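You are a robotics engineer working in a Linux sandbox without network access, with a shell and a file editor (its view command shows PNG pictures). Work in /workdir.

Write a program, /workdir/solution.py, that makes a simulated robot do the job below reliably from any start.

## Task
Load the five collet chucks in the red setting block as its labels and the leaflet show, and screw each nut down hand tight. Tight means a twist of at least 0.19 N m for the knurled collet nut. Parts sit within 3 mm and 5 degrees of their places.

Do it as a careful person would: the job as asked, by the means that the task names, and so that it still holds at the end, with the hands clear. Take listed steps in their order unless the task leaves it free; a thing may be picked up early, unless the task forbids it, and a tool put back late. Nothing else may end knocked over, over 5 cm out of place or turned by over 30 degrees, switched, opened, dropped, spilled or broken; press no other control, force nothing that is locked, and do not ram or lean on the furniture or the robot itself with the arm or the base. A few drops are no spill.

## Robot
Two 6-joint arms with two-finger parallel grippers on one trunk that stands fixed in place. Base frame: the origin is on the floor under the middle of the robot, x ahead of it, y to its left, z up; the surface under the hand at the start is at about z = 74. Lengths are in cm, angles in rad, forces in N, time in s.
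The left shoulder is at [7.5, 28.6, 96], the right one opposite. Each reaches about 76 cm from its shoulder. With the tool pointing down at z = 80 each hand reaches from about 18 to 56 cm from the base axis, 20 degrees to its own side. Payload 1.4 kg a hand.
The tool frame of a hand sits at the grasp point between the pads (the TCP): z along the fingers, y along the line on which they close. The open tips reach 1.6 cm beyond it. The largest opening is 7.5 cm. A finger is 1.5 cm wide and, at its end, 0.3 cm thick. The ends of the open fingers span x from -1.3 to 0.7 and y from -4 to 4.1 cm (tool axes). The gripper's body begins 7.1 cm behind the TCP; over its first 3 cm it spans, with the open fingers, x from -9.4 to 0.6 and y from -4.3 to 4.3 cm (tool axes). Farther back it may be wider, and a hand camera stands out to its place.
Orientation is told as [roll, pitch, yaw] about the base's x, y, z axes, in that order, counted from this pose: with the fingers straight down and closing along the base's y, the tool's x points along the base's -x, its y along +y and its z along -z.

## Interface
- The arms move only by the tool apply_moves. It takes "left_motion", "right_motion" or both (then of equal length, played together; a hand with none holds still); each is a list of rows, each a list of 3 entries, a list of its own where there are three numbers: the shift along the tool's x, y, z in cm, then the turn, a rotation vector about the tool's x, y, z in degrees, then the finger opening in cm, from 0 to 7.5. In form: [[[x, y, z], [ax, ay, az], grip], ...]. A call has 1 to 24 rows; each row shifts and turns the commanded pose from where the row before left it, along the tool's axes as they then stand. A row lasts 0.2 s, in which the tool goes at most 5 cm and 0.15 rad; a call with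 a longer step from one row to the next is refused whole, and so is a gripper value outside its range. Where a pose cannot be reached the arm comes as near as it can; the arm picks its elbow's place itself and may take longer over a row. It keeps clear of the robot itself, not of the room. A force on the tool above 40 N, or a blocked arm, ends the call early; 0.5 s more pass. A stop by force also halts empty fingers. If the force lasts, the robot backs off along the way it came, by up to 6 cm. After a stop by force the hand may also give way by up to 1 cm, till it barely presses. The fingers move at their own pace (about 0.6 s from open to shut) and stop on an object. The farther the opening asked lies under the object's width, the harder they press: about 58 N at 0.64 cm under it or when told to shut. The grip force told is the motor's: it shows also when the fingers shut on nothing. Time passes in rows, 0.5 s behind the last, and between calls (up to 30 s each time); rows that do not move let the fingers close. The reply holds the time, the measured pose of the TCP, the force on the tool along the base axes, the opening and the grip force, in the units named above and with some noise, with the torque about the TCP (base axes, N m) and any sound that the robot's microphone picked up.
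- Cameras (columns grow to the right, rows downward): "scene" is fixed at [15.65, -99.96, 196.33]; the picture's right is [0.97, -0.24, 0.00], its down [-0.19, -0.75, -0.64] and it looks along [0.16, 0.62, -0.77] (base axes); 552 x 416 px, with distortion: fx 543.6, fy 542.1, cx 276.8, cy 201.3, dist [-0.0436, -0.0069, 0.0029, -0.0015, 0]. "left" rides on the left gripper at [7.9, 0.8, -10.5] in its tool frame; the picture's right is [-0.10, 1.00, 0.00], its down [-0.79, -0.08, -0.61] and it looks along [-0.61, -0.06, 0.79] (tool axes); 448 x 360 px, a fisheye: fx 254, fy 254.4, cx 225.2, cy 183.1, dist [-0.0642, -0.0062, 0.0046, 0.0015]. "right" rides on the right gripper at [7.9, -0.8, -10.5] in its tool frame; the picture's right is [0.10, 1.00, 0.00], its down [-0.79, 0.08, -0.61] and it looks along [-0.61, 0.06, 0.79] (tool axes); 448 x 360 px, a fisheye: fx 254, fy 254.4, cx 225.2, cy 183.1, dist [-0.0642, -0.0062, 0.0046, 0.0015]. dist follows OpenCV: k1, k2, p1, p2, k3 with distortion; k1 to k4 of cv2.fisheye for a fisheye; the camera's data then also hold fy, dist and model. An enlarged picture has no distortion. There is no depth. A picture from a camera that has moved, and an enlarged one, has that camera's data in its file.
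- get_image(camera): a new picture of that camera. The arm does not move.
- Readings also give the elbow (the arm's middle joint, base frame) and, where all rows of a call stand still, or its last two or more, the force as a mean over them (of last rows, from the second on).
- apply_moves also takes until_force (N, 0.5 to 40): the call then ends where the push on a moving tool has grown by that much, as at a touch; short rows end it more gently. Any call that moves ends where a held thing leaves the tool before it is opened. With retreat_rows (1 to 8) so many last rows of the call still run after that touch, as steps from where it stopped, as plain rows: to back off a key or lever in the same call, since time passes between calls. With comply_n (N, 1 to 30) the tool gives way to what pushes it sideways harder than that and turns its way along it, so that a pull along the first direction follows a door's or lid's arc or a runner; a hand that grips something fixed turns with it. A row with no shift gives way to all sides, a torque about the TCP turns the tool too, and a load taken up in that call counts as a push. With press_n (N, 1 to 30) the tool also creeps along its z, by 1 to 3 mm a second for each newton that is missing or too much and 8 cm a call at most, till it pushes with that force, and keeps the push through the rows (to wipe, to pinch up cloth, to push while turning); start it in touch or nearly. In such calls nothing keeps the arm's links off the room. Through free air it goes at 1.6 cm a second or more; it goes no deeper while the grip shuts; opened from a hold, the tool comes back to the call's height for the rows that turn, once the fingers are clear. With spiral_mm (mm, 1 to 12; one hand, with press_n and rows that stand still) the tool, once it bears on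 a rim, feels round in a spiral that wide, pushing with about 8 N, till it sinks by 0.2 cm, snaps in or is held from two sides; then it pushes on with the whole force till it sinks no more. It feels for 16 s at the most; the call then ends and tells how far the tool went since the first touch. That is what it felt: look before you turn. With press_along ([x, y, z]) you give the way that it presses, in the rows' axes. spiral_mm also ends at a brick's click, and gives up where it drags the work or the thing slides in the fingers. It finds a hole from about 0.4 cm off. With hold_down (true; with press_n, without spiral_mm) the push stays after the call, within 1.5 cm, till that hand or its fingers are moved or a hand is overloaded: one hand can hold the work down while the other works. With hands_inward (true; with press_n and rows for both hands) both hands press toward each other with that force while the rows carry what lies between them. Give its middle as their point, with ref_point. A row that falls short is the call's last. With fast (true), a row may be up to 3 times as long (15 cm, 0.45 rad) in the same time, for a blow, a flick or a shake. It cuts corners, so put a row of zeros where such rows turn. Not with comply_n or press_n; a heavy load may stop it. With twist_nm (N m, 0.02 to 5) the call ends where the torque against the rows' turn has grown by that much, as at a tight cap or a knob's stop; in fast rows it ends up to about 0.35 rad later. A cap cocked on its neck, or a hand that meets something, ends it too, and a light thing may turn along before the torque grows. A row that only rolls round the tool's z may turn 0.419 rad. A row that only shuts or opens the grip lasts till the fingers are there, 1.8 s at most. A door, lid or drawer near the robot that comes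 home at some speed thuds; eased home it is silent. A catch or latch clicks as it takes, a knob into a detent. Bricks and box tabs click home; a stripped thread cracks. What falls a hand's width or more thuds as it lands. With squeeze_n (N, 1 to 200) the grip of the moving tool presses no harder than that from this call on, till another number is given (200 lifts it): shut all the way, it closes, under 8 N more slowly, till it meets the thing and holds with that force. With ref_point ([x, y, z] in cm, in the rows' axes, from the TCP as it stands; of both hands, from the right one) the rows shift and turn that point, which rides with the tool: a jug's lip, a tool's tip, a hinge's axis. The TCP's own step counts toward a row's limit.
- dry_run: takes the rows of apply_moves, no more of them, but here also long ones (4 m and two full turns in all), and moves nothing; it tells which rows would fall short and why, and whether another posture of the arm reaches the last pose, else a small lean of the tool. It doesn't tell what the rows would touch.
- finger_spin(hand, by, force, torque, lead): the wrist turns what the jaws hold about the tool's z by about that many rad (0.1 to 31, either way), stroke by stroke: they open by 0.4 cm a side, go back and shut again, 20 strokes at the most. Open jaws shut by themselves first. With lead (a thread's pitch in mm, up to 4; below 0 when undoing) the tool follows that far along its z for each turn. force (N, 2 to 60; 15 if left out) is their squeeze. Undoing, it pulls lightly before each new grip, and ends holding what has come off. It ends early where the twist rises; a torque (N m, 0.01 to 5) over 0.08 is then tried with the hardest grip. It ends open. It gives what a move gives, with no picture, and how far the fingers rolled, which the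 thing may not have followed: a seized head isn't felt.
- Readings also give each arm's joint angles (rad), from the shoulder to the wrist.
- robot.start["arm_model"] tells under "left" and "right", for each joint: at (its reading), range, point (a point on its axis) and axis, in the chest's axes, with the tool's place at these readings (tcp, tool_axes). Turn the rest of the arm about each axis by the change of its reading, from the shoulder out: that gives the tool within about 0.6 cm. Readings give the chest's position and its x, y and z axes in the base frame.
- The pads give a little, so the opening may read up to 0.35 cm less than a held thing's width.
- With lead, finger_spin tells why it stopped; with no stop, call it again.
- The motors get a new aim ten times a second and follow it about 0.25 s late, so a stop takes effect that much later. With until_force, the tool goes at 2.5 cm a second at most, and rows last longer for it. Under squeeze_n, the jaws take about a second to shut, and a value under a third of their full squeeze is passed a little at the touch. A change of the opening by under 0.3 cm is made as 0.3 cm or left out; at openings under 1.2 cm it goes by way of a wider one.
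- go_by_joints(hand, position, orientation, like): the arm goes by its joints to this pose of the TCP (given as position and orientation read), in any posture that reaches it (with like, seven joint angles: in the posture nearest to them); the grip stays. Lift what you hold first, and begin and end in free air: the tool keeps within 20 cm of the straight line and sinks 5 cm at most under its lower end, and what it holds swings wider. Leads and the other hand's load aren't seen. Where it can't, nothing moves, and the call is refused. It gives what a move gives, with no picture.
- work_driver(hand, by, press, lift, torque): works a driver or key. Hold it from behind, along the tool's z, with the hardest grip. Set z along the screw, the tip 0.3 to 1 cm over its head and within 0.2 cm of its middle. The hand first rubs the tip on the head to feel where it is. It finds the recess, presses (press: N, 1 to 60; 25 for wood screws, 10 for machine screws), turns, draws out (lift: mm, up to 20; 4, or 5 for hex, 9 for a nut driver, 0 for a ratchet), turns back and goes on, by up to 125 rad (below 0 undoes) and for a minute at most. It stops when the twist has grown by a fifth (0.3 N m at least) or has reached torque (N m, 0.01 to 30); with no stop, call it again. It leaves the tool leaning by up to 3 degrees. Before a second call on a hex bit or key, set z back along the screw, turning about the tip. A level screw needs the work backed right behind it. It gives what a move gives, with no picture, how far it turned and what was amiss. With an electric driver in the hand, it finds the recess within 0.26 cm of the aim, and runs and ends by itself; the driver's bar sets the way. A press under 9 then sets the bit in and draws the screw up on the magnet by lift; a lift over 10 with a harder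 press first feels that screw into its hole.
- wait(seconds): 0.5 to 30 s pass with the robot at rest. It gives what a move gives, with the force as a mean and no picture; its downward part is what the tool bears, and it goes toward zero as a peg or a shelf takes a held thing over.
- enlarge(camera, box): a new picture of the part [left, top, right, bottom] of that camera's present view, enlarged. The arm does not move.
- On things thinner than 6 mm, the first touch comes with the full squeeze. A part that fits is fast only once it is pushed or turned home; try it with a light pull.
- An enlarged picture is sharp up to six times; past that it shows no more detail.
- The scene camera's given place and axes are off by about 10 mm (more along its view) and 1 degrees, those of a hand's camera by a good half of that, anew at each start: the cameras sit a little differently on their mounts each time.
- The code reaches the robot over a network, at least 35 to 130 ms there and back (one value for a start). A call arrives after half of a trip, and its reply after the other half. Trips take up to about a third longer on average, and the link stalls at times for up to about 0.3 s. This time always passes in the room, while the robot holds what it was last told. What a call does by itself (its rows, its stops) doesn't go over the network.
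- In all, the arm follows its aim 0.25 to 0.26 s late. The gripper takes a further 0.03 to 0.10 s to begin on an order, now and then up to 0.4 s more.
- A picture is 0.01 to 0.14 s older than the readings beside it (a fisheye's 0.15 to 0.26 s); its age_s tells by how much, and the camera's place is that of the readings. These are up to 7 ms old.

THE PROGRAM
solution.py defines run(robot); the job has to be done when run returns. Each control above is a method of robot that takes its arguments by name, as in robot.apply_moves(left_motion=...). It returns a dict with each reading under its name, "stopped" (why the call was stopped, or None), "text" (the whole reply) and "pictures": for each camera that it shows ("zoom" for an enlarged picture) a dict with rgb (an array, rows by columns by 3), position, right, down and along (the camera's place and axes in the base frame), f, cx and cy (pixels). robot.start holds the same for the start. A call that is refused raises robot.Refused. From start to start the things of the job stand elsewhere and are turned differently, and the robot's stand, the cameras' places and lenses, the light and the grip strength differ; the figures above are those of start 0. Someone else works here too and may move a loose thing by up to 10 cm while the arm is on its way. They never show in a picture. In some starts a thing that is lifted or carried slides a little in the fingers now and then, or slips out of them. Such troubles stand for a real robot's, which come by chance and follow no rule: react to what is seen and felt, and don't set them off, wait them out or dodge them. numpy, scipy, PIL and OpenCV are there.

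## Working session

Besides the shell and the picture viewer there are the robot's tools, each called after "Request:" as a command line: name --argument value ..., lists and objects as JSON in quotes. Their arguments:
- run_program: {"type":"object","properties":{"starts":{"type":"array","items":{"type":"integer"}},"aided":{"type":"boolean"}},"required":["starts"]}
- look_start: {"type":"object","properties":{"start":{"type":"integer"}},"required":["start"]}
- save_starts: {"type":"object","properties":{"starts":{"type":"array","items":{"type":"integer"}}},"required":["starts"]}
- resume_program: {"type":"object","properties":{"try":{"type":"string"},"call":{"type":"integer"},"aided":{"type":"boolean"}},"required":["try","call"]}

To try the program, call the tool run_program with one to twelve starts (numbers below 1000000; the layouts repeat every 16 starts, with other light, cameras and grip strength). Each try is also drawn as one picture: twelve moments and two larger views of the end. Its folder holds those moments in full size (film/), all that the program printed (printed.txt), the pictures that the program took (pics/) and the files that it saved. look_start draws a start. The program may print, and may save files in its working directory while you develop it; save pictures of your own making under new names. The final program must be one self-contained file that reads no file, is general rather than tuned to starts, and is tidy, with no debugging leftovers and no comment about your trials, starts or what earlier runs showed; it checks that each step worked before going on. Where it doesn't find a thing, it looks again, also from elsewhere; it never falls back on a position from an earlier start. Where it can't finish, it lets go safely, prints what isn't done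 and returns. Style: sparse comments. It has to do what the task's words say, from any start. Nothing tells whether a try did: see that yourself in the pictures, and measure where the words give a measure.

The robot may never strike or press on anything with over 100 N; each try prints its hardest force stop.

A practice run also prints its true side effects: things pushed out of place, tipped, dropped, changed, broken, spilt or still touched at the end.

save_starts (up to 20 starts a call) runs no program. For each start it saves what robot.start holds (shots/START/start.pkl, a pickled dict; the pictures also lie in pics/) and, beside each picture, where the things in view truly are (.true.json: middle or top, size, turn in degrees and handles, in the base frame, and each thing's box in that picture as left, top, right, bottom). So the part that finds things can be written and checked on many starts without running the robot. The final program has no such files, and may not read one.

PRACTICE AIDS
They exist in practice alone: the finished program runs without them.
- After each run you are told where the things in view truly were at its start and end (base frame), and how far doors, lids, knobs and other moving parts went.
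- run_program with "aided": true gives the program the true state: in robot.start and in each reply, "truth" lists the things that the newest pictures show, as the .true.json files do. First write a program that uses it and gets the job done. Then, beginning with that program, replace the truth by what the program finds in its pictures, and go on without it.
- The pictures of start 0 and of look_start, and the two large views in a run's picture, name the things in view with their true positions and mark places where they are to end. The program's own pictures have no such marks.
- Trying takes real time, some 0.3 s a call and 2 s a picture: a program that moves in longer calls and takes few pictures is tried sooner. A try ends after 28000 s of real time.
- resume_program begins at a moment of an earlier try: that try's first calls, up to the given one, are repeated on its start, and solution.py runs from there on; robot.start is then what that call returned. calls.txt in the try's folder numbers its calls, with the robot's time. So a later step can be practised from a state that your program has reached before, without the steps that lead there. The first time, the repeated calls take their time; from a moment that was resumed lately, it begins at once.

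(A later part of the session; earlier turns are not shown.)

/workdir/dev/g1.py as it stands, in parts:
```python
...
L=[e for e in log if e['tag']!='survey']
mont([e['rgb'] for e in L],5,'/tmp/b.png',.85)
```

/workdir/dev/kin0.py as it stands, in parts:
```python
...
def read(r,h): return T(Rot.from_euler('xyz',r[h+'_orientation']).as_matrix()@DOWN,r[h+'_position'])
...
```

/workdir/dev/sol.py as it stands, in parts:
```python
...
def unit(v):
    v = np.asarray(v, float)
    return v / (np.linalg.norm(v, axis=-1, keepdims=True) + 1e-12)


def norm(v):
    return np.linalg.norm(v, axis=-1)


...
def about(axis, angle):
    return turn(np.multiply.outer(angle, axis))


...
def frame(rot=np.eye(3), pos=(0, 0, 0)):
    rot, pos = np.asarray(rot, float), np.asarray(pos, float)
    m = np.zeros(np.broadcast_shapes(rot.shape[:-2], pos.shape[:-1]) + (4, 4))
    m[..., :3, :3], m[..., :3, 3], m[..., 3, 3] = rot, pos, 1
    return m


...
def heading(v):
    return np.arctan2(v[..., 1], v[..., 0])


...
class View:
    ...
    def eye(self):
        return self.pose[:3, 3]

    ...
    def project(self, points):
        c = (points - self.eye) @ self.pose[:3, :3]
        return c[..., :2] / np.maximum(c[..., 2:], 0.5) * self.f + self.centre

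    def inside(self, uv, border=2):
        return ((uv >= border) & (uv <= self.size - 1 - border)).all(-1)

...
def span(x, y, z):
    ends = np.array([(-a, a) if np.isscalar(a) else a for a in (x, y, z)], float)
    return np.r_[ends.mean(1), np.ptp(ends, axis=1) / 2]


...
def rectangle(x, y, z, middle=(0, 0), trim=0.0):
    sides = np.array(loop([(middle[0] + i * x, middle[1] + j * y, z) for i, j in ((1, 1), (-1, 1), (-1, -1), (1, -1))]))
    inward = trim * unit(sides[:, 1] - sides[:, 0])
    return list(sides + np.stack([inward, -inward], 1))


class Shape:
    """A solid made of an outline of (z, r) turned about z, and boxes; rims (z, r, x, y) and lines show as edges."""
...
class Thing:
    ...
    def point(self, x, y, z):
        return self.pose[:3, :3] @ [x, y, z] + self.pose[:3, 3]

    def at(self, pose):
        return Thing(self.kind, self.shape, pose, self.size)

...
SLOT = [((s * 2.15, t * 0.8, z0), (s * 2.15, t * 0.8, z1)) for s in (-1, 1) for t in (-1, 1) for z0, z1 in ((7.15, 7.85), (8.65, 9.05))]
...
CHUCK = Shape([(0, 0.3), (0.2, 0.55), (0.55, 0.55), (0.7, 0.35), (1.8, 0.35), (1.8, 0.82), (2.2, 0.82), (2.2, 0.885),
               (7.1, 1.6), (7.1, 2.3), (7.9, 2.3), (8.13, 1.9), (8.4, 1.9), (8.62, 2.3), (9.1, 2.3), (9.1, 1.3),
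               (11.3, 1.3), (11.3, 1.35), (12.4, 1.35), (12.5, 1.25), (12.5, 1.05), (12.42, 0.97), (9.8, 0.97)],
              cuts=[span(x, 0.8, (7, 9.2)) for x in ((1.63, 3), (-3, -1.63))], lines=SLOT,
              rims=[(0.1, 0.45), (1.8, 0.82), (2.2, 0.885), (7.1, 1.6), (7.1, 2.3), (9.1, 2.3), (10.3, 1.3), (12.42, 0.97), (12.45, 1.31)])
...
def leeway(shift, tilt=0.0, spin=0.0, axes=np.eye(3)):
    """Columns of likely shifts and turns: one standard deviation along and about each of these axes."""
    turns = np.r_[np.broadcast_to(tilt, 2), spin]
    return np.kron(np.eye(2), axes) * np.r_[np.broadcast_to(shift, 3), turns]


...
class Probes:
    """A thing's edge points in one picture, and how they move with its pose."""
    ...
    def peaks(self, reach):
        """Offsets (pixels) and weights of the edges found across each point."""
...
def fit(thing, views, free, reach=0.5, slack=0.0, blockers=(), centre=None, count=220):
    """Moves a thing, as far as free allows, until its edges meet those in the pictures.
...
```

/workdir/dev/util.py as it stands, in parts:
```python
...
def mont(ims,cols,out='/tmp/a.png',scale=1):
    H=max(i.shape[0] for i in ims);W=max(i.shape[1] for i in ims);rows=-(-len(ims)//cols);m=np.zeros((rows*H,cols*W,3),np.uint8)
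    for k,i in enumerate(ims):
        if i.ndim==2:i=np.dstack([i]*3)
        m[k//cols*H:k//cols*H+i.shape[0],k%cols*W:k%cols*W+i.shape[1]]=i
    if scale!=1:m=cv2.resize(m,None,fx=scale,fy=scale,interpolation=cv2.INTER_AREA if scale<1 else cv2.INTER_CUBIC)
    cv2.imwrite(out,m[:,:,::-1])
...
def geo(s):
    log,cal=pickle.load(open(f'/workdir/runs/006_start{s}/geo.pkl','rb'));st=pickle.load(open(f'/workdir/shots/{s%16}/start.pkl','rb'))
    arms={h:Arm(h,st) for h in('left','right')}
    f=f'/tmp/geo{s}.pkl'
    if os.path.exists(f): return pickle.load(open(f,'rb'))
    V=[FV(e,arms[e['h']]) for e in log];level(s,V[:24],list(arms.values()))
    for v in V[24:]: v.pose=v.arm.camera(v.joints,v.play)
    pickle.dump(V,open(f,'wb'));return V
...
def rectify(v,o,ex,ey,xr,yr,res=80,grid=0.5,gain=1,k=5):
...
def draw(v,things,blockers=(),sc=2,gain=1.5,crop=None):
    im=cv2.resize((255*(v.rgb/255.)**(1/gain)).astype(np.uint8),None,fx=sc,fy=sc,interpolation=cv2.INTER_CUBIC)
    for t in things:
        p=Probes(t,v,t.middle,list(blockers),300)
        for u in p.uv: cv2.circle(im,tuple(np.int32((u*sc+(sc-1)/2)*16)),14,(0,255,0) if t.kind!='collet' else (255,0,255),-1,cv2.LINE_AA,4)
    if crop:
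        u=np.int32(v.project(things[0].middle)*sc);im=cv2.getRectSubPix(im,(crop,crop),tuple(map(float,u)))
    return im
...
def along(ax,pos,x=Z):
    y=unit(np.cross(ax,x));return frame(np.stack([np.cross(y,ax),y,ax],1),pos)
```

View /tmp/a.png

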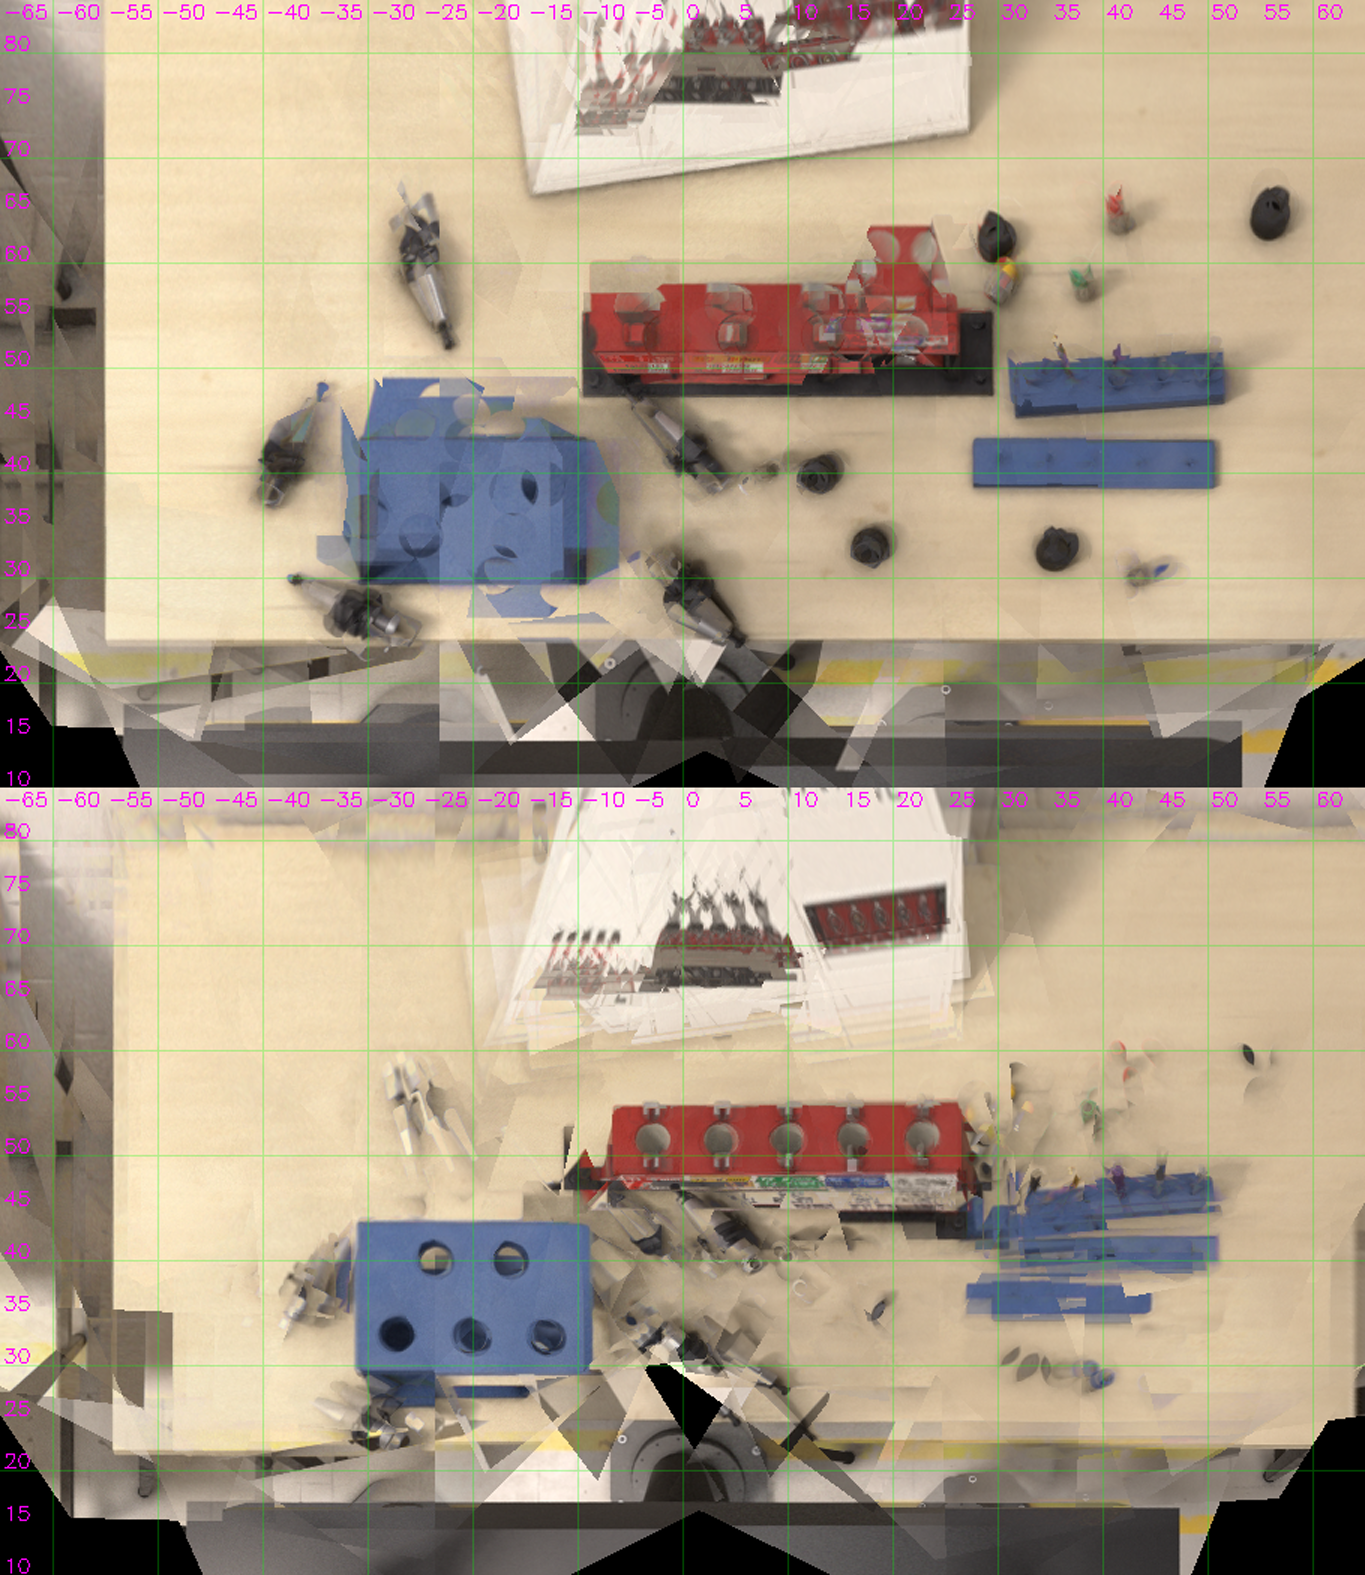

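```bash
cd /workdir/dev; cat > g2.py <<'E'
from util import *
V=geo(0);S=V[:24]
def vis(t): return [v for v in S if v.inside(v.project(t.middle),10) and (t.middle-v.eye)@v.pose[:3,2]>5]
B=Thing('b',Shape(boxes=[span(3.3,16.7,(-4,0))],rims=[(0,1.62,0,6.4*k) for k in range(-2,3)],lines=rectangle(3.3,16.7,0,trim=.4)),frame(pos=[51.5,-10,81.2]))
print(fit(B,vis(B),leeway(.3,0,.01),.6,.03),B.pose[:3,3],np.degrees(heading(B.pose[:3,0])))
R=Thing('r',Shape(boxes=[span(7.2,11.2,(-1,0))],rims=[(0,1.65,-3.6,7.2*k) for k in range(-1,2)]+[(0,1.65,3.6,3.6*k) for k in (-1,1)],lines=rectangle(7.2,11.2,0,trim=.4)),frame(pos=[36.5,20,81.8]))
print(fit(R,vis(R),leeway(.3,0,.01),.6,.03),R.pose[:3,3],np.degrees(heading(R.pose[:3,0])))
T=Thing('s',Shape(boxes=[span(1.6,10,(-2,0))],lines=rectangle(1.6,10,0,trim=.4)),frame(about(Z,.07),[47.6,-41.4,76.6]))
print(fit(T,V[31:43],leeway(.3,0,.01),.6,.03),T.pose[:3,3],np.degrees(heading(T.pose[:3,0])))
b=B.pose;bx,by=b[:3,0],b[:3,1]
ims=[]
for i in (50,51,52): print(fit(B,[V[i]],leeway(0),.3,.15))
ims.append(rectify(V[50],B.point(0,12.8,0),-by,bx,(-5,4),(-4.5,4.5),65))
ims.append(rectify(V[50],B.point(0,12.8,.9),-by,bx,(-5,4),(-4.5,4.5),65))
ims.append(rectify(V[51],B.point(-3.3,12.8,0),-by,Z,(-5,4),(-6,3),65))
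ims.append(rectify(V[52],B.point(0,13.5,0),-bx,Z,(-4.5,4.5),(-6,3),65))
ims.append(rectify(V[45],B.point(-3.3,12.8,0),-by,Z,(-8,4),(-8,4),48,gain=2))
ims.append(rectify(V[43],B.point(0,12.8,-6.6),-by,bx,(-8,4),(-8,4),48,gain=2))
mont(ims,3)
ims=[rectify(S,B.pose[:3,3],-by,bx,(-21,21),(-6,6),30,1,k=4),rectify(S,B.point(-3.3,0,0),-by,Z,(-21,21),(-9,3),30,1,k=3,gain=1.6),rectify(S,B.point(0,0,-6.6),-by,bx,(-21,21),(-6,6),30,1,k=3,gain=1.6)]
mont(ims,1,'/tmp/b.png')
E
python3 g2.py
```

```text
0.6871077858698468 [51.23 -9.98 81.67] 0.13336857943287536
0.5653355535170084 [36.34 20.07 81.64] 0.03664414561652327
0.5022872203571671 [ 47.36 -41.44  76.57] 4.066853397959187
0.6259613675839182
0.6666141998376046
0.4968536257088883
```

View /tmp/a.png

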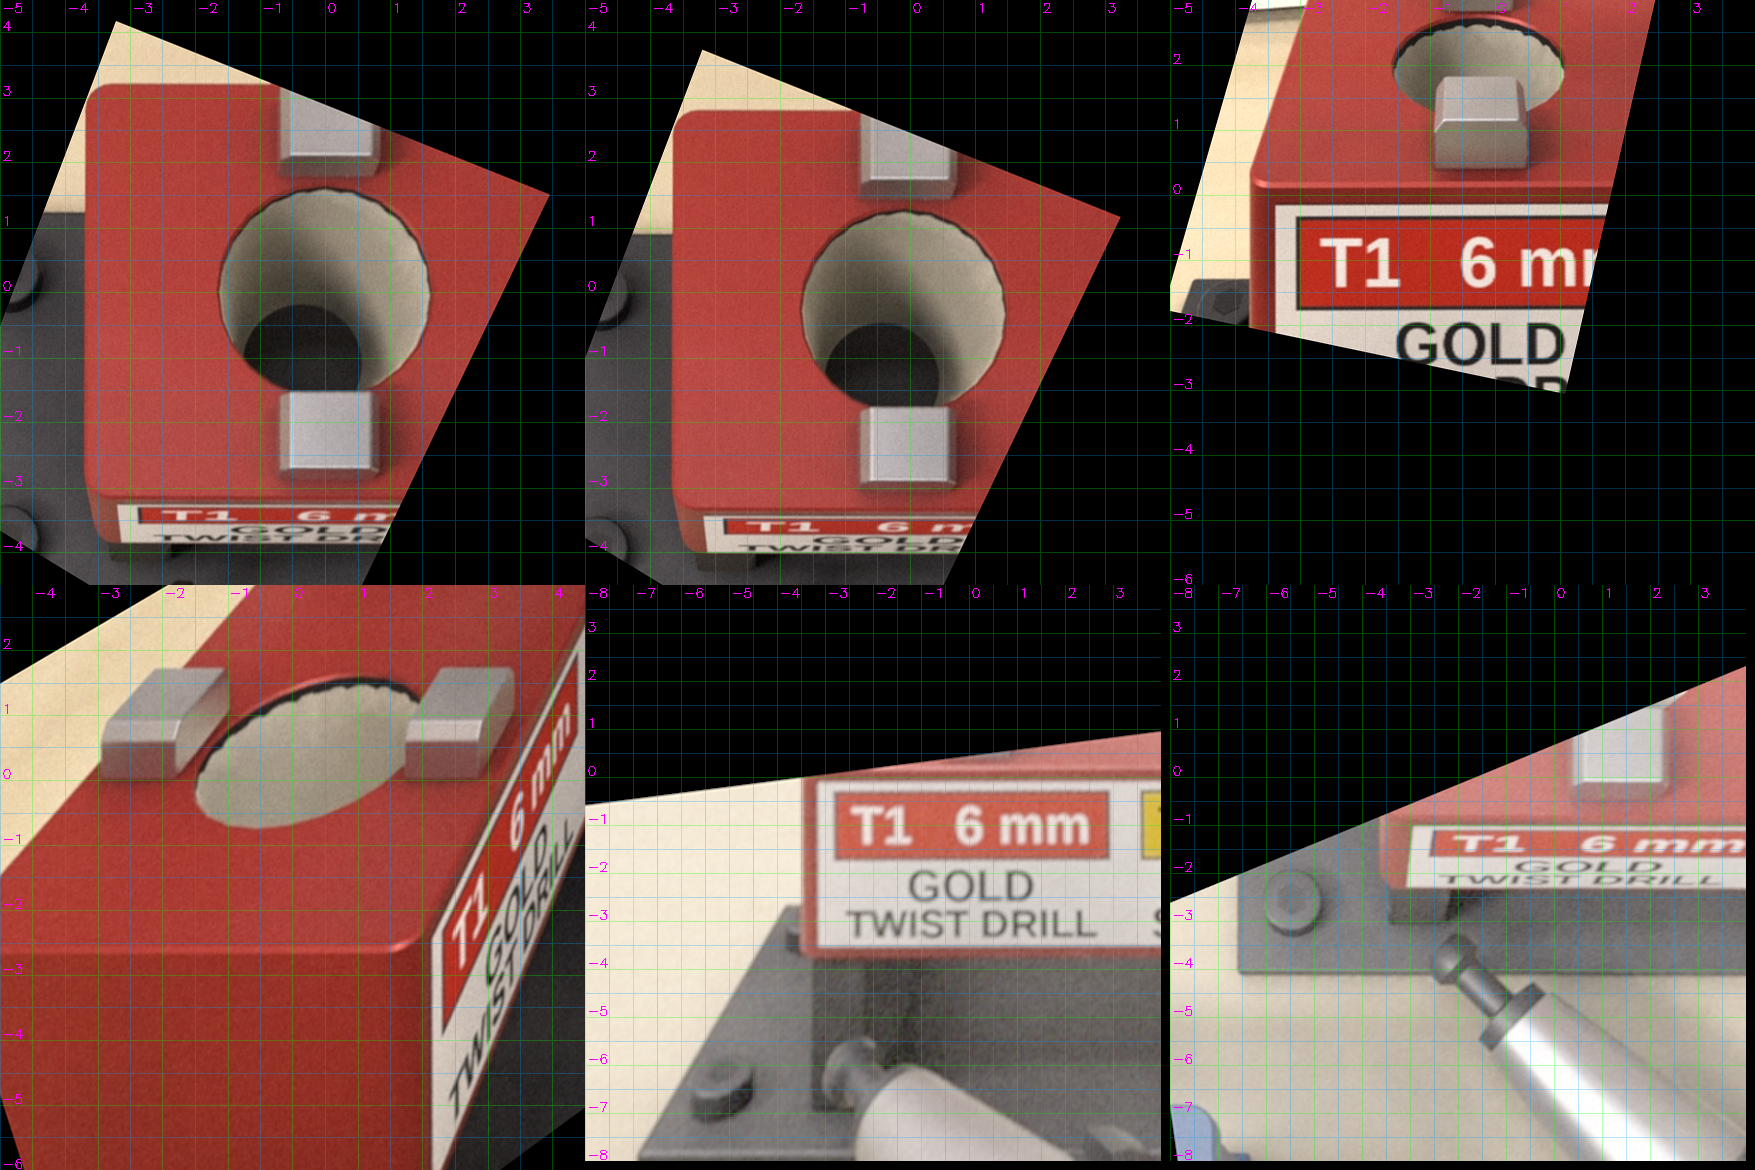

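View /tmp/b.png

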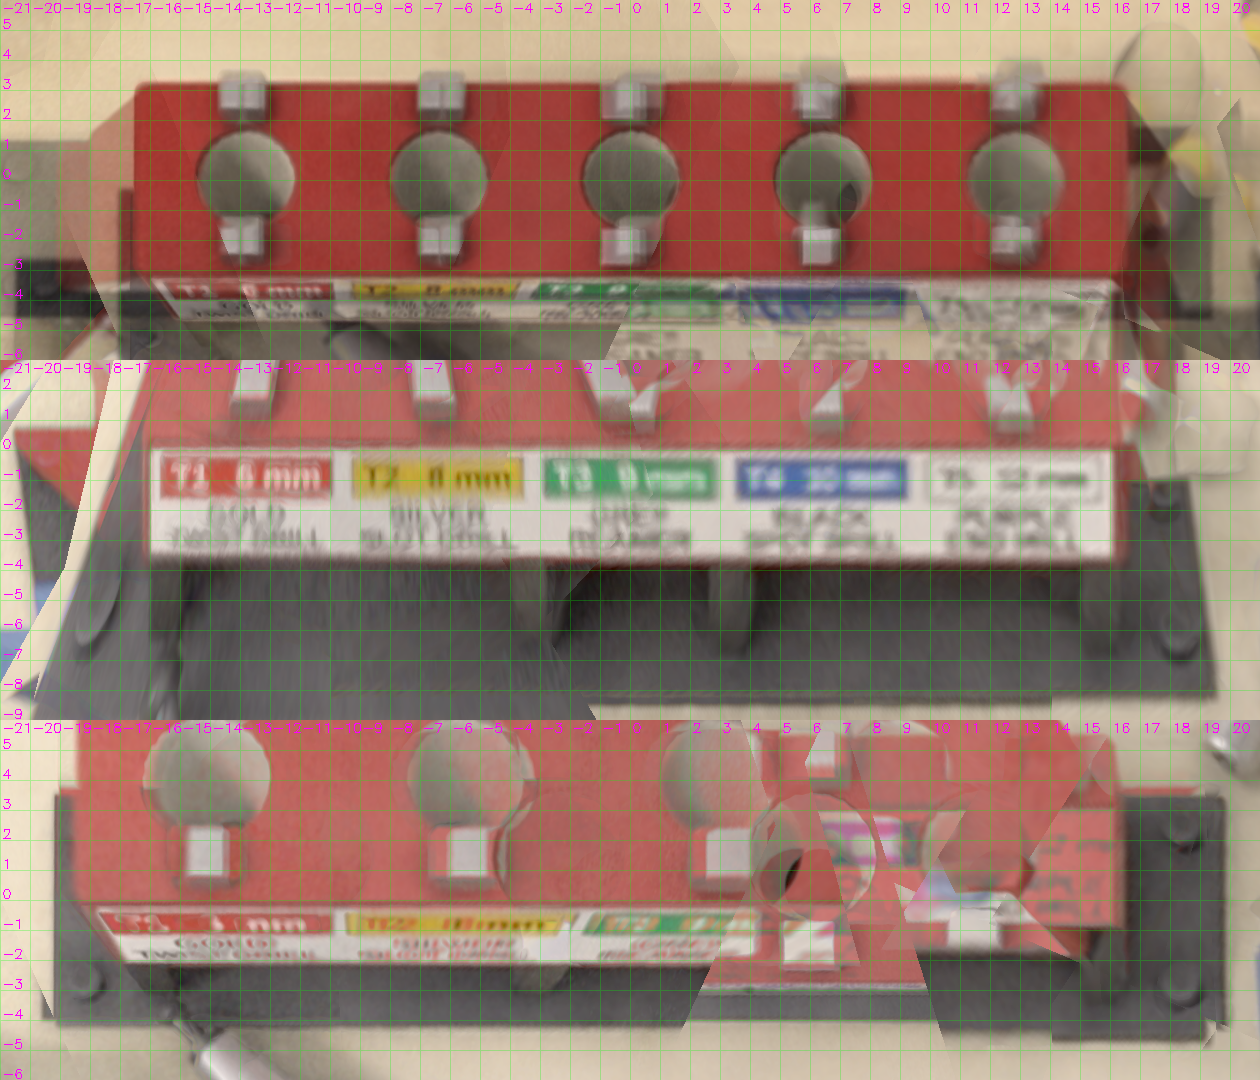

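```bash
cd /workdir/dev; cat > g2.py <<'E'
from util import *
V=geo(0);S=V[:24]
o=np.array([36.34,20.07,81.64])
ims=[rectify(S,o,-Y,X,(-13,13),(-9,9),23,1,k=3),rectify(S,o-7.2*X,-Y,Z,(-13,13),(-9,9),23,1,k=1,gain=1.5)]
w=sorted(S,key=lambda v:-(v.inside(v.project(o),30)*(o-v.eye)[0]/norm(o-v.eye)))
ims.append(rectify(w[1],o-7.2*X,-Y,Z,(-13,13),(-9,9),23,1,gain=1.5))
T=frame(about(Z,np.radians(4.067)),[47.36,-41.44,76.57]);bx,by=T[:3,0],T[:3,1]
ims.append(rectify(V[41],T[:3,3],-by,bx,(-13,13),(-11,4),23,1))
ims.append(rectify(V[41],np.array([40.9,-39.2,74.7]),-Y,X,(-13,13),(-4,11),23,1))
ims.append(rectify(V[42],np.array([40.9,-39.2,74.]),-Y,Z,(-13,13),(-4,11),23,1))
mont(ims,3)
ims=[]
for i,k in zip((31,33,35,37,39),(2,1,0,-1,-2)):
    c=T[:3,3]+4*k*by;c[2]=74.4;ims.append(rectify(V[i],c,unit(np.cross(V[i].eye-c,Z)),Z,(-1.6,1.6),(1,11.5),70))
mont(ims,5,'/tmp/b.png')
E
python3 g2.py
```

```text
(no output)
```

View /tmp/a.png

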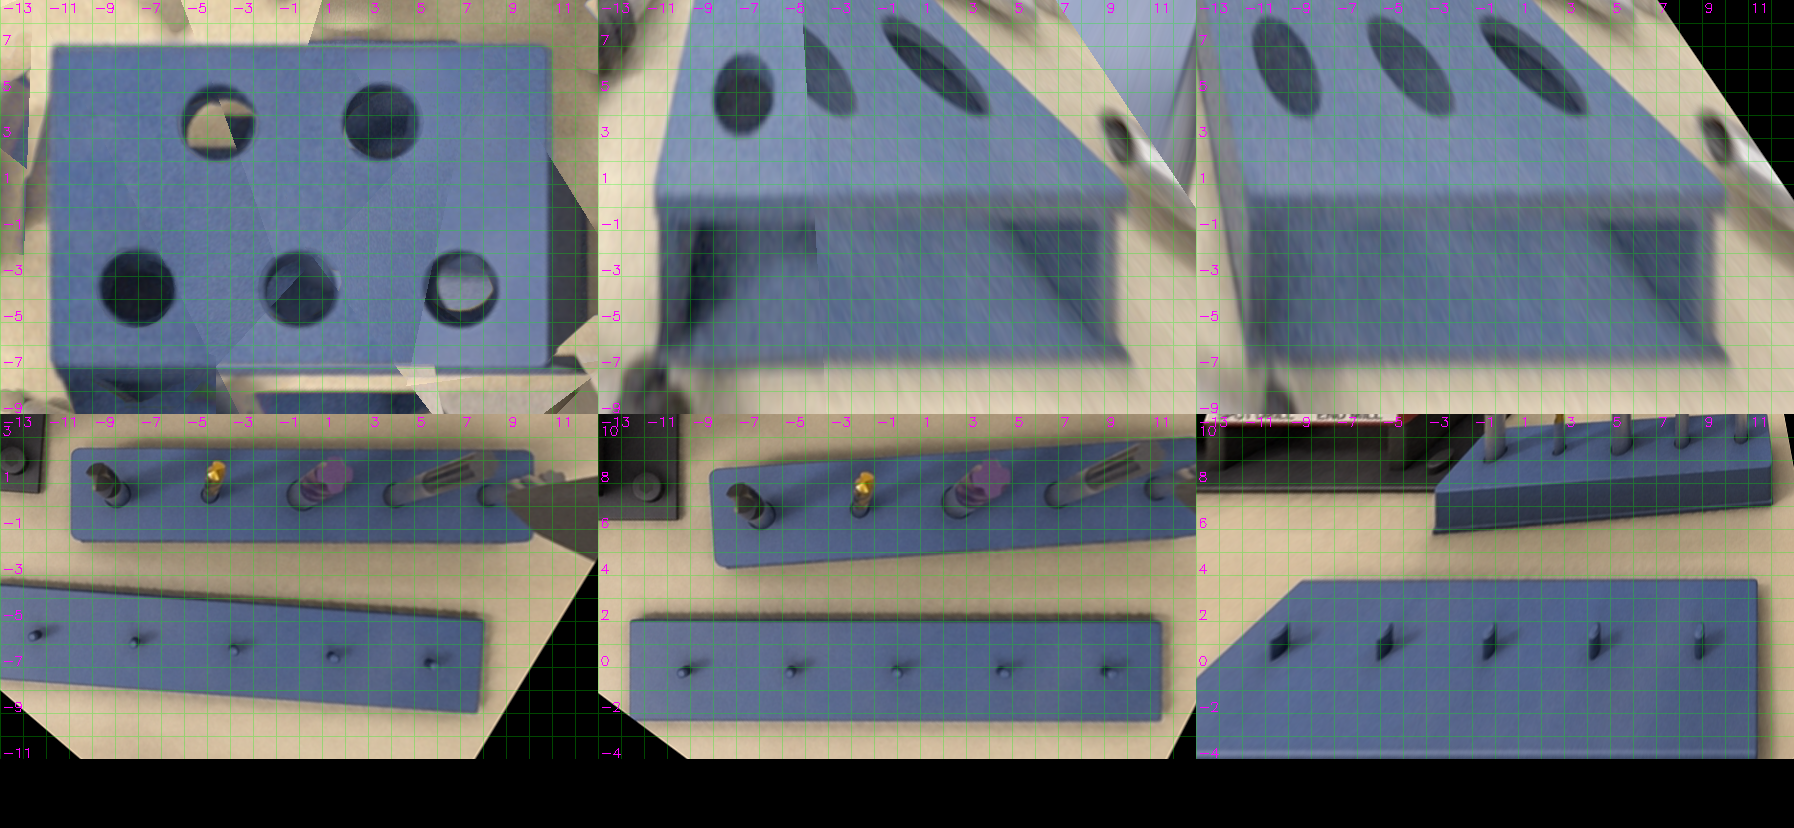

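View /tmp/b.png

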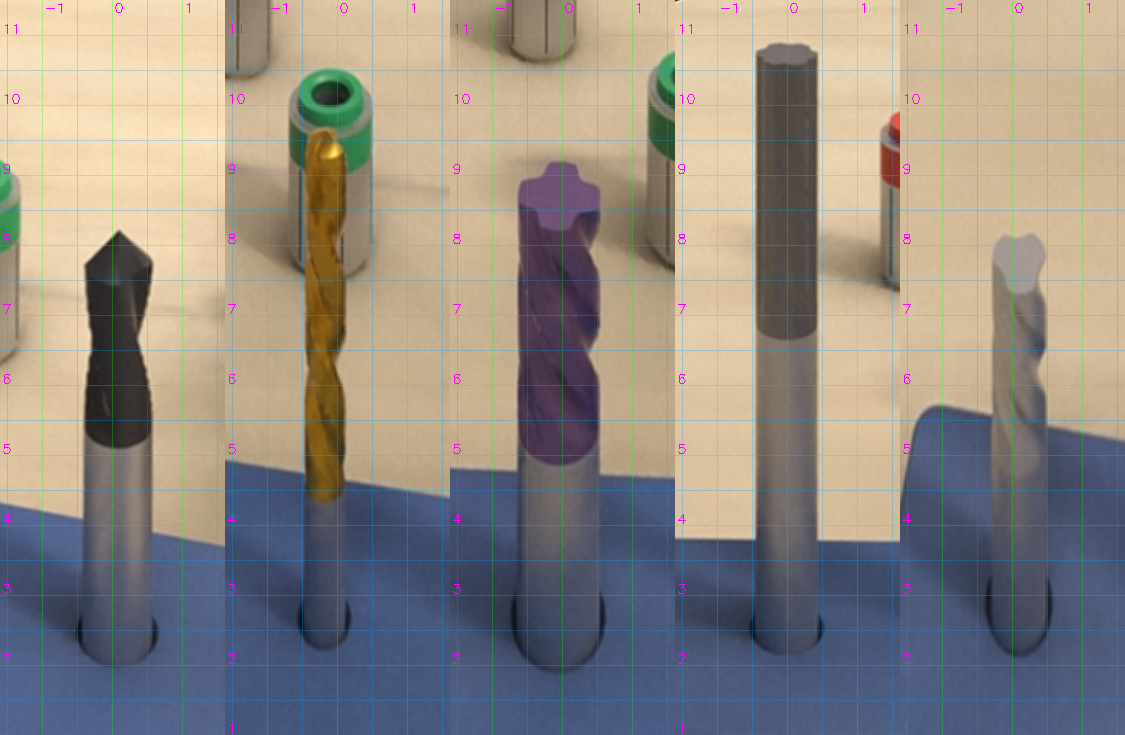

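```bash
cd /workdir/dev; cat > g4.py <<'E'
from util import *
import copy
V=geo(0);V1=geo(1)
def sc(t,vs):
    tot=0
    for v in vs:
        p=Probes(t,v,t.middle,[],500)
        o,w,st=p.peaks(.08);tot+=np.mean((w*np.exp(-.5*(o/p.scale/.02)**2)).max(1))
    return tot
def tune(make,par,cases,steps=(.06,.03,.015)):
    def ev(par):
        sh=make(**par);s=0
        for c in cases:
            t=Thing('x',sh,c['pose']);vs=[copy.copy(v) for v in c['vs']];fit(t,vs,c['free'],.12,.08);s+=sc(t,vs)
        return s
    def refit():
        for c in cases:
            t=Thing('x',make(**par),c['pose']);m=fit(t,c['vs'],c['free'],.6,.08);c['pose']=t.pose
    refit();refit();best=ev(par)
    for st in steps:
        for k in par:
            for sg in (1,-1):
                while True:
                    q=dict(par);q[k]+=sg*st;e=ev(q)
                    if e>best+1e-4: best,par=e,q
                    else: break
        refit();best=ev(par)
    print({k:round(v,3) for k,v in par.items()},best/sum(len(c['vs']) for c in cases),[c['pose'][:3,3] for c in cases])
    return [draw(v,[Thing('x',make(**par),c['pose'])],sc=2,crop=440) for c in cases for v in c['vs']]
def collet(r=.95,ch=.2,cr=.75,band=2.35,sh=3.25,hr=.75,b=.52,bz=3.52,sz=3.2):
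    return Shape([(0,cr),(ch,r),(sh,r),(sh,hr),(3.6,hr),(3.6,b+.08),(bz,b),(0,b),(0,cr)],rims=[(0,cr),(ch,r),(band,r),(sz,r),(sh,hr),(3.57,hr),(bz,b)])
def lying(vs,c):
    best=None
    for a in np.arange(0,6.28,.3):
        ax=about(Z,a)[:,0];t=Thing('x',collet(),along(ax,c-1.8*ax));m=fit(t,vs,leeway(.3,0,.15),.6)
        if best is None or m>best[0]:best=(m,t.pose)
    return best[1]
D=lambda f:{k:v for k,v in zip(f.__code__.co_varnames,f.__defaults__)}
ims=tune(collet,D(collet),[dict(pose=frame(pos=[30,-43.2,74]),vs=V[28:31],free=leeway(.2))])
ims+=tune(collet,dict(D(collet),b=.42),[dict(pose=lying(V[24:27],np.array([57.4,-30.7,74.95])),vs=V[24:27],free=leeway(.2,.02,.05)),dict(pose=lying(V1[29:32],np.array([45.3,-23.6,74.95])),vs=V1[29:32],free=leeway(.2,.02,.05))])
def nut(r=1.75,z1=1.95,r1=1.5,h=.78,z0=.05):
    return Shape([(0,r),(z1,r),(2.2,r1),(2.2,h),(1.8,h),(1.8,1.4),(0,1.4),(0,r)],rims=[(z0,r),(z1,r),(2.2,r1),(2.2,h)])
ims+=tune(nut,D(nut),[dict(pose=frame(pos=[61.5,-29.8,74]),vs=V[24:28],free=leeway(.2))])
def chuck(n=1.3,t=1.35,b=.97,bz=12.4,tz=12.42,tr=1.33,neck=10.3,f0=7.1,f1=9.1,c0=1.8,c1=2.2):
    return Shape([(0, 0.3), (0.2, 0.55), (0.55, 0.55), (0.7, 0.35), (c0, 0.35), (c0, 0.82), (c1, 0.82), (c1, 0.885),
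               (f0, 1.6), (f0, 2.3), (7.9, 2.3), (8.13, 1.9), (8.4, 1.9), (8.62, 2.3), (f1, 2.3), (f1, n),
               (11.3, n), (11.3, t), (12.4, t), (12.5, 1.25), (12.5, 1.05), (bz, b), (9.8, b)],
              cuts=[span(x, 0.8, (7, 9.2)) for x in ((1.63, 3), (-3, -1.63))], lines=SLOT,
              rims=[(0.1, 0.45), (c0, 0.82), (c1, 0.885), (f0, 1.6), (f0, 2.3), (f1, 2.3), (neck, n), (bz, b), (tz, tr)])
ax=unit([-.72,-.69,0])
ims+=tune(chuck,D(chuck),[dict(pose=along(ax,np.array([42.7,.8,76.15])-6.25*ax),vs=V[43:47],free=leeway(.2,.02,.03)),dict(pose=frame(about(Z,np.radians(-13)),[32.7,33.1,74.75]),vs=V1[24:29],free=leeway(.2,.01,.05))])
mont(ims,6,scale=.72)
E
time python3 g4.py
```

```text
{'r': 0.95, 'ch': 0.2, 'cr': 0.81, 'band': 2.35, 'sh': 3.25, 'hr': 0.75, 'b': 0.58, 'bz': 3.595, 'sz': 3.29} 0.5786689657766265 [array([ 29.95, -42.84,  74.8 ])]
{'r': 0.95, 'ch': 0.2, 'cr': 0.81, 'band': 2.365, 'sh': 3.34, 'hr': 0.75, 'b': 0.48, 'bz': 3.61, 'sz': 3.185} 0.5843952537055134 [array([ 55.18, -29.93,  75.42]), array([ 42.55, -24.41,  75.72])]
{'r': 1.69, 'z1': 1.89, 'r1': 1.5, 'h': 0.795, 'z0': 0.125} 0.478532014842403 [array([ 60.55, -30.09,  74.57])]
{'n': 1.345, 't': 1.38, 'b': 0.985, 'bz': 12.505, 'tz': 12.51, 'tr': 1.33, 'neck': 10.3, 'f0': 7.13, 'f1': 9.01, 'c0': 1.875, 'c1': 2.26} 0.47213516299153707 [array([47.46,  5.3 , 76.08]), array([32.92, 32.92, 74.89])]
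real	0m20.233s
user	0m20.073s
sys	0m0.144s
```

View /tmp/a.png

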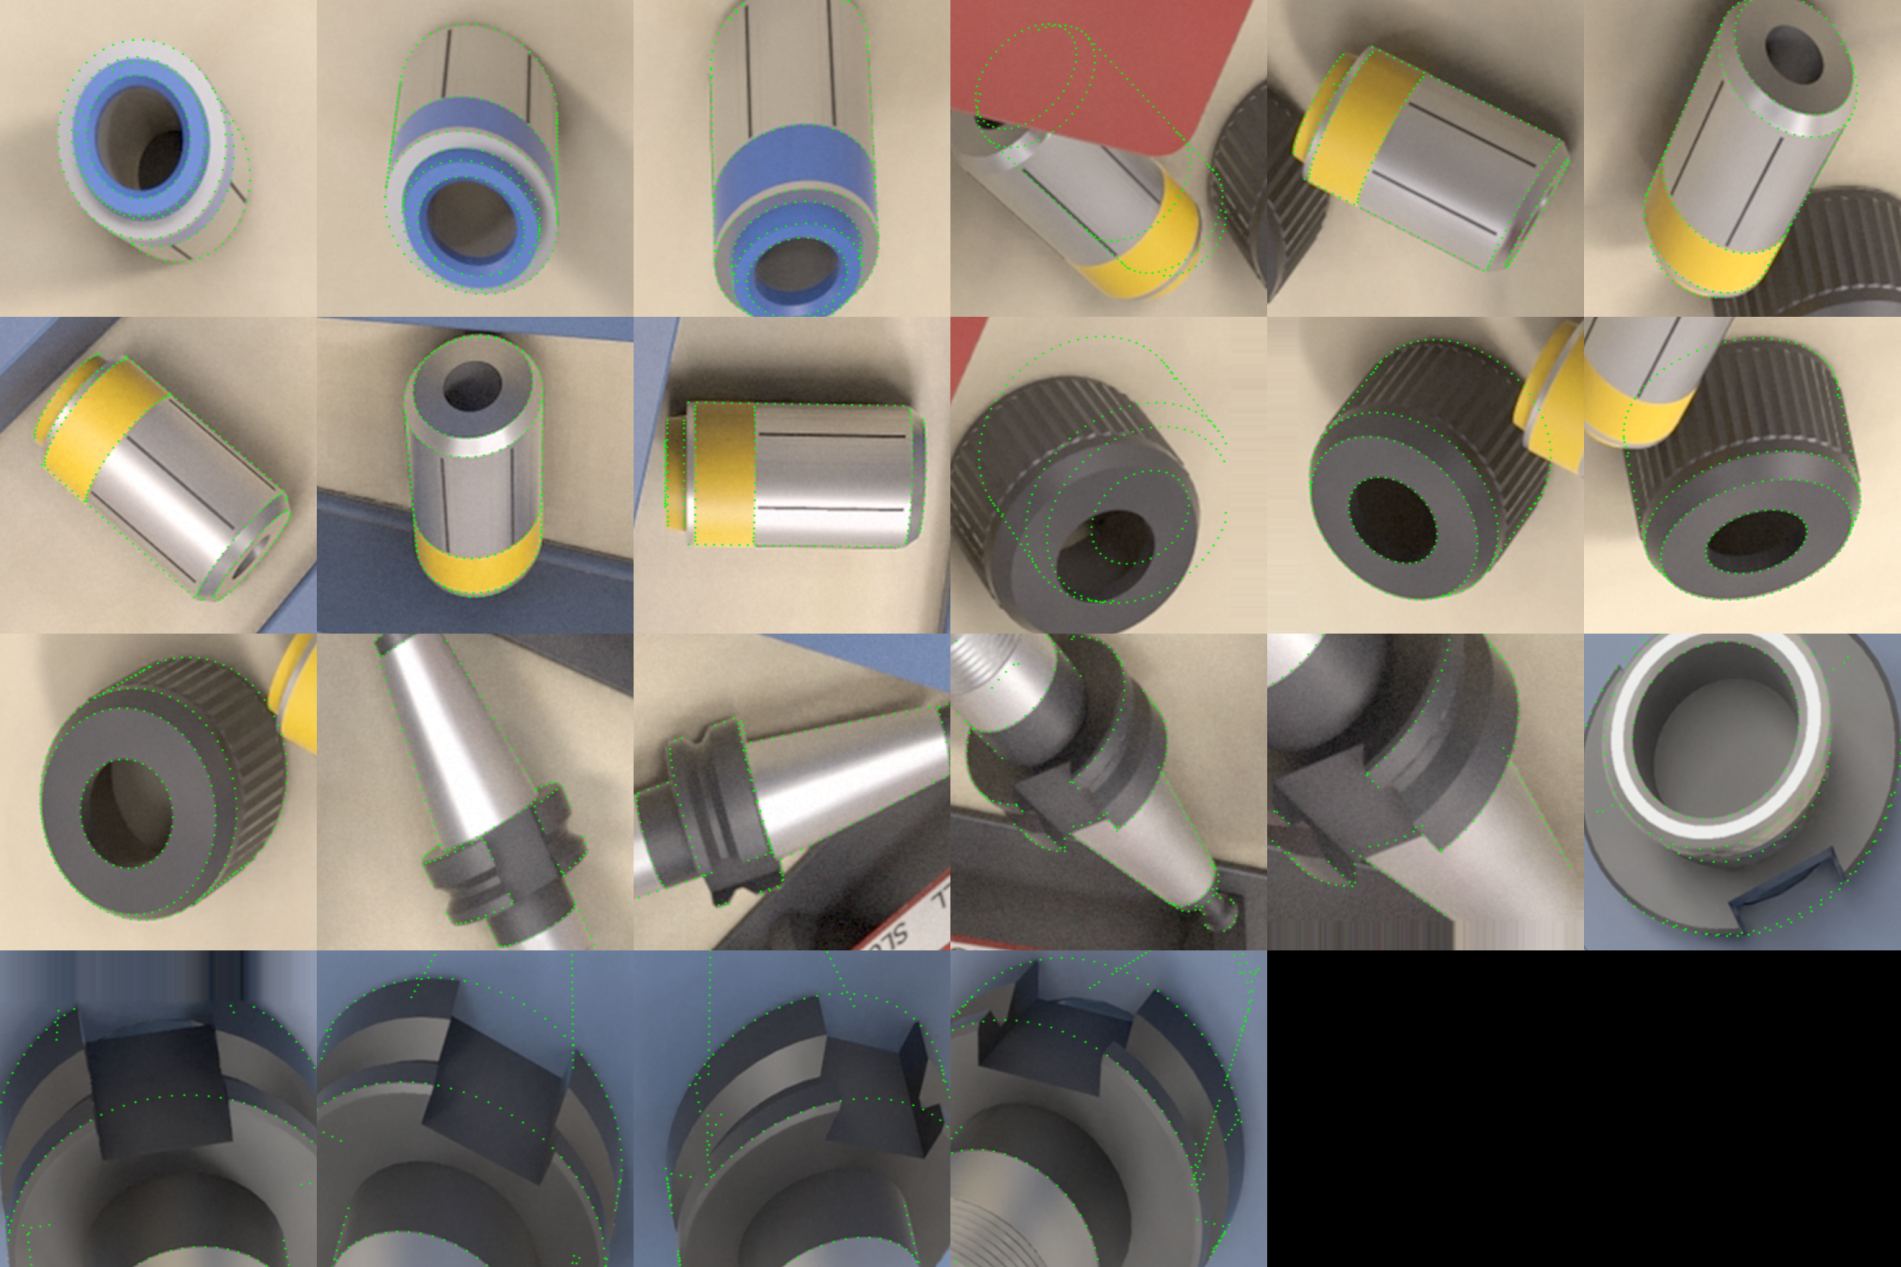

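```bash
cd /workdir/dev; cat > g5.py <<'E'
exec(open('g4.py').read().split('ims=tune')[0])
def tri(t,vs):
    A=np.zeros((3,3));b=np.zeros(3);R=[];ds=[]
    for v in vs:
        u=t.at(t.pose);m=fit(u,[v],leeway(.5),1.2);m=fit(u,[v],leeway(.5),.3);d=unit(u.middle-v.eye);F=np.eye(3)-np.outer(d,d);A+=F;b+=F@v.eye;R.append((F,v.eye));ds.append((norm(u.middle-v.eye),m))
    p=np.linalg.solve(A,b);print(p,'miss',np.array([norm(F@(p-e)) for F,e in R]),'scale',np.array([norm(p-e)/d[0] for (F,e),d in zip(R,ds)]),np.array(ds)[:,1])
tri(Thing('x',collet(),frame(pos=[30,-43.2,74])),V[28:31])
tri(Thing('x',nut(),frame(pos=[61.5,-29.8,74])),V[24:28])
tri(Thing('x',collet(b=.47),frame(pos=[56.9,-38.2,74])),[V[i] for i in (31,33,35,36,37,41)])
tri(Thing('x',collet(b=.32),frame(pos=[63.3,-41.5,74])),[V[i] for i in (31,33,35,37,38)])
E
sed -i 's/^def nut/def nut_/; s/^D=lambda/def nut(r=1.75,z1=1.95,r1=1.5,h=.78,z0=.05):\n    return Shape([(0,r),(z1,r),(2.2,r1),(2.2,h),(1.8,h),(1.8,1.4),(0,1.4),(0,r)],rims=[(z0,r),(z1,r),(2.2,r1),(2.2,h)])\nD=lambda/' g4.py; python3 g5.py
```

```text
[ 30.01 -43.2   75.97] miss [0.12 0.04 0.08] scale [1.03 1.02 1.03] [0.83 0.89 0.88]
[ 61.6  -29.76  74.95] miss [0.09 0.09 0.17 0.06] scale [1.03 1.03 1.03 1.03] [0.72 0.74 0.72 0.63]
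[ 57.11 -38.31  75.77] miss [0.07 0.22 0.04 0.04 0.11 0.08] scale [1.03 1.03 1.03 1.04 1.03 1.03] [0.86 0.81 0.91 0.88 0.59 0.91]
[ 63.11 -41.55  75.97] miss [0.15 0.22 0.06 0.04 0.04] scale [1.01 1.01 1.01 1.02 1.02] [0.83 0.88 0.93 0.88 0.86]
```

```bash
cd /workdir/dev; cat >> g5.py <<'E'
ax=unit([-.72,-.69,0])
tri(Thing('x',CHUCK,along(ax,np.array([42.85,.8,76.15])-6.25*ax)),V[43:47])
tri(Thing('x',CHUCK,frame(about(Z,np.radians(77)),[32.9,32.9,74.8])),V1[24:29])
tri(Thing('x',collet(b=.62),frame(pos=[39.8,-7.7,74])),V[43:45])
tri(Thing('x',collet(b=.42),lying(V1[29:32],np.array([45.3,-23.6,74.95]))),V1[29:32])
v=V[30];c=np.array([30.01,-43.2,74.]);ims=[]
for v,t in [(V1[31],Thing('x',collet(b=.42),lying(V1[29:32],np.array([45.3,-23.6,74.95])))),(V[25],Thing('x',collet(b=.42),lying(V[25:27],np.array([57.4,-30.7,74.95]))))]:
    fit(t,[v],leeway(.5,.02,.05),.6);c=onz(v,v.project(t.middle),74.96);ims.append(rectify(v,c-1.8*t.axis,t.axis,unit(np.cross(v.eye-c,t.axis)),(-.4,4),(-1.3,1.3),200,.1));print((v.eye-c)@t.axis,norm(v.eye-c))
mont(ims,2)
E
python3 g5.py | tail -6
```

```text
[43.08  0.72 76.17] miss [0.02 0.09 0.01 0.09] scale [0.99 1.   0.99 1.02] [0.55 0.52 0.44 0.54]
[32.94 32.92 81.03] miss [0.09 0.06 0.06 0.04 0.15] scale [1.   1.   1.   1.02 1.02] [0.63 0.67 0.58 0.48 0.52]
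[40.03 -7.76 75.88] miss [0.04 0.04] scale [1.02 1.03] [0.63 0.63]
[ 45.   -24.11  75.06] miss [0.06 0.04 0.08] scale [1.02 1.03 1.03] [0.9  0.78 0.9 ]
2.038951016127804 30.31991765582426
-3.7398496460030843 32.09290820532422
```

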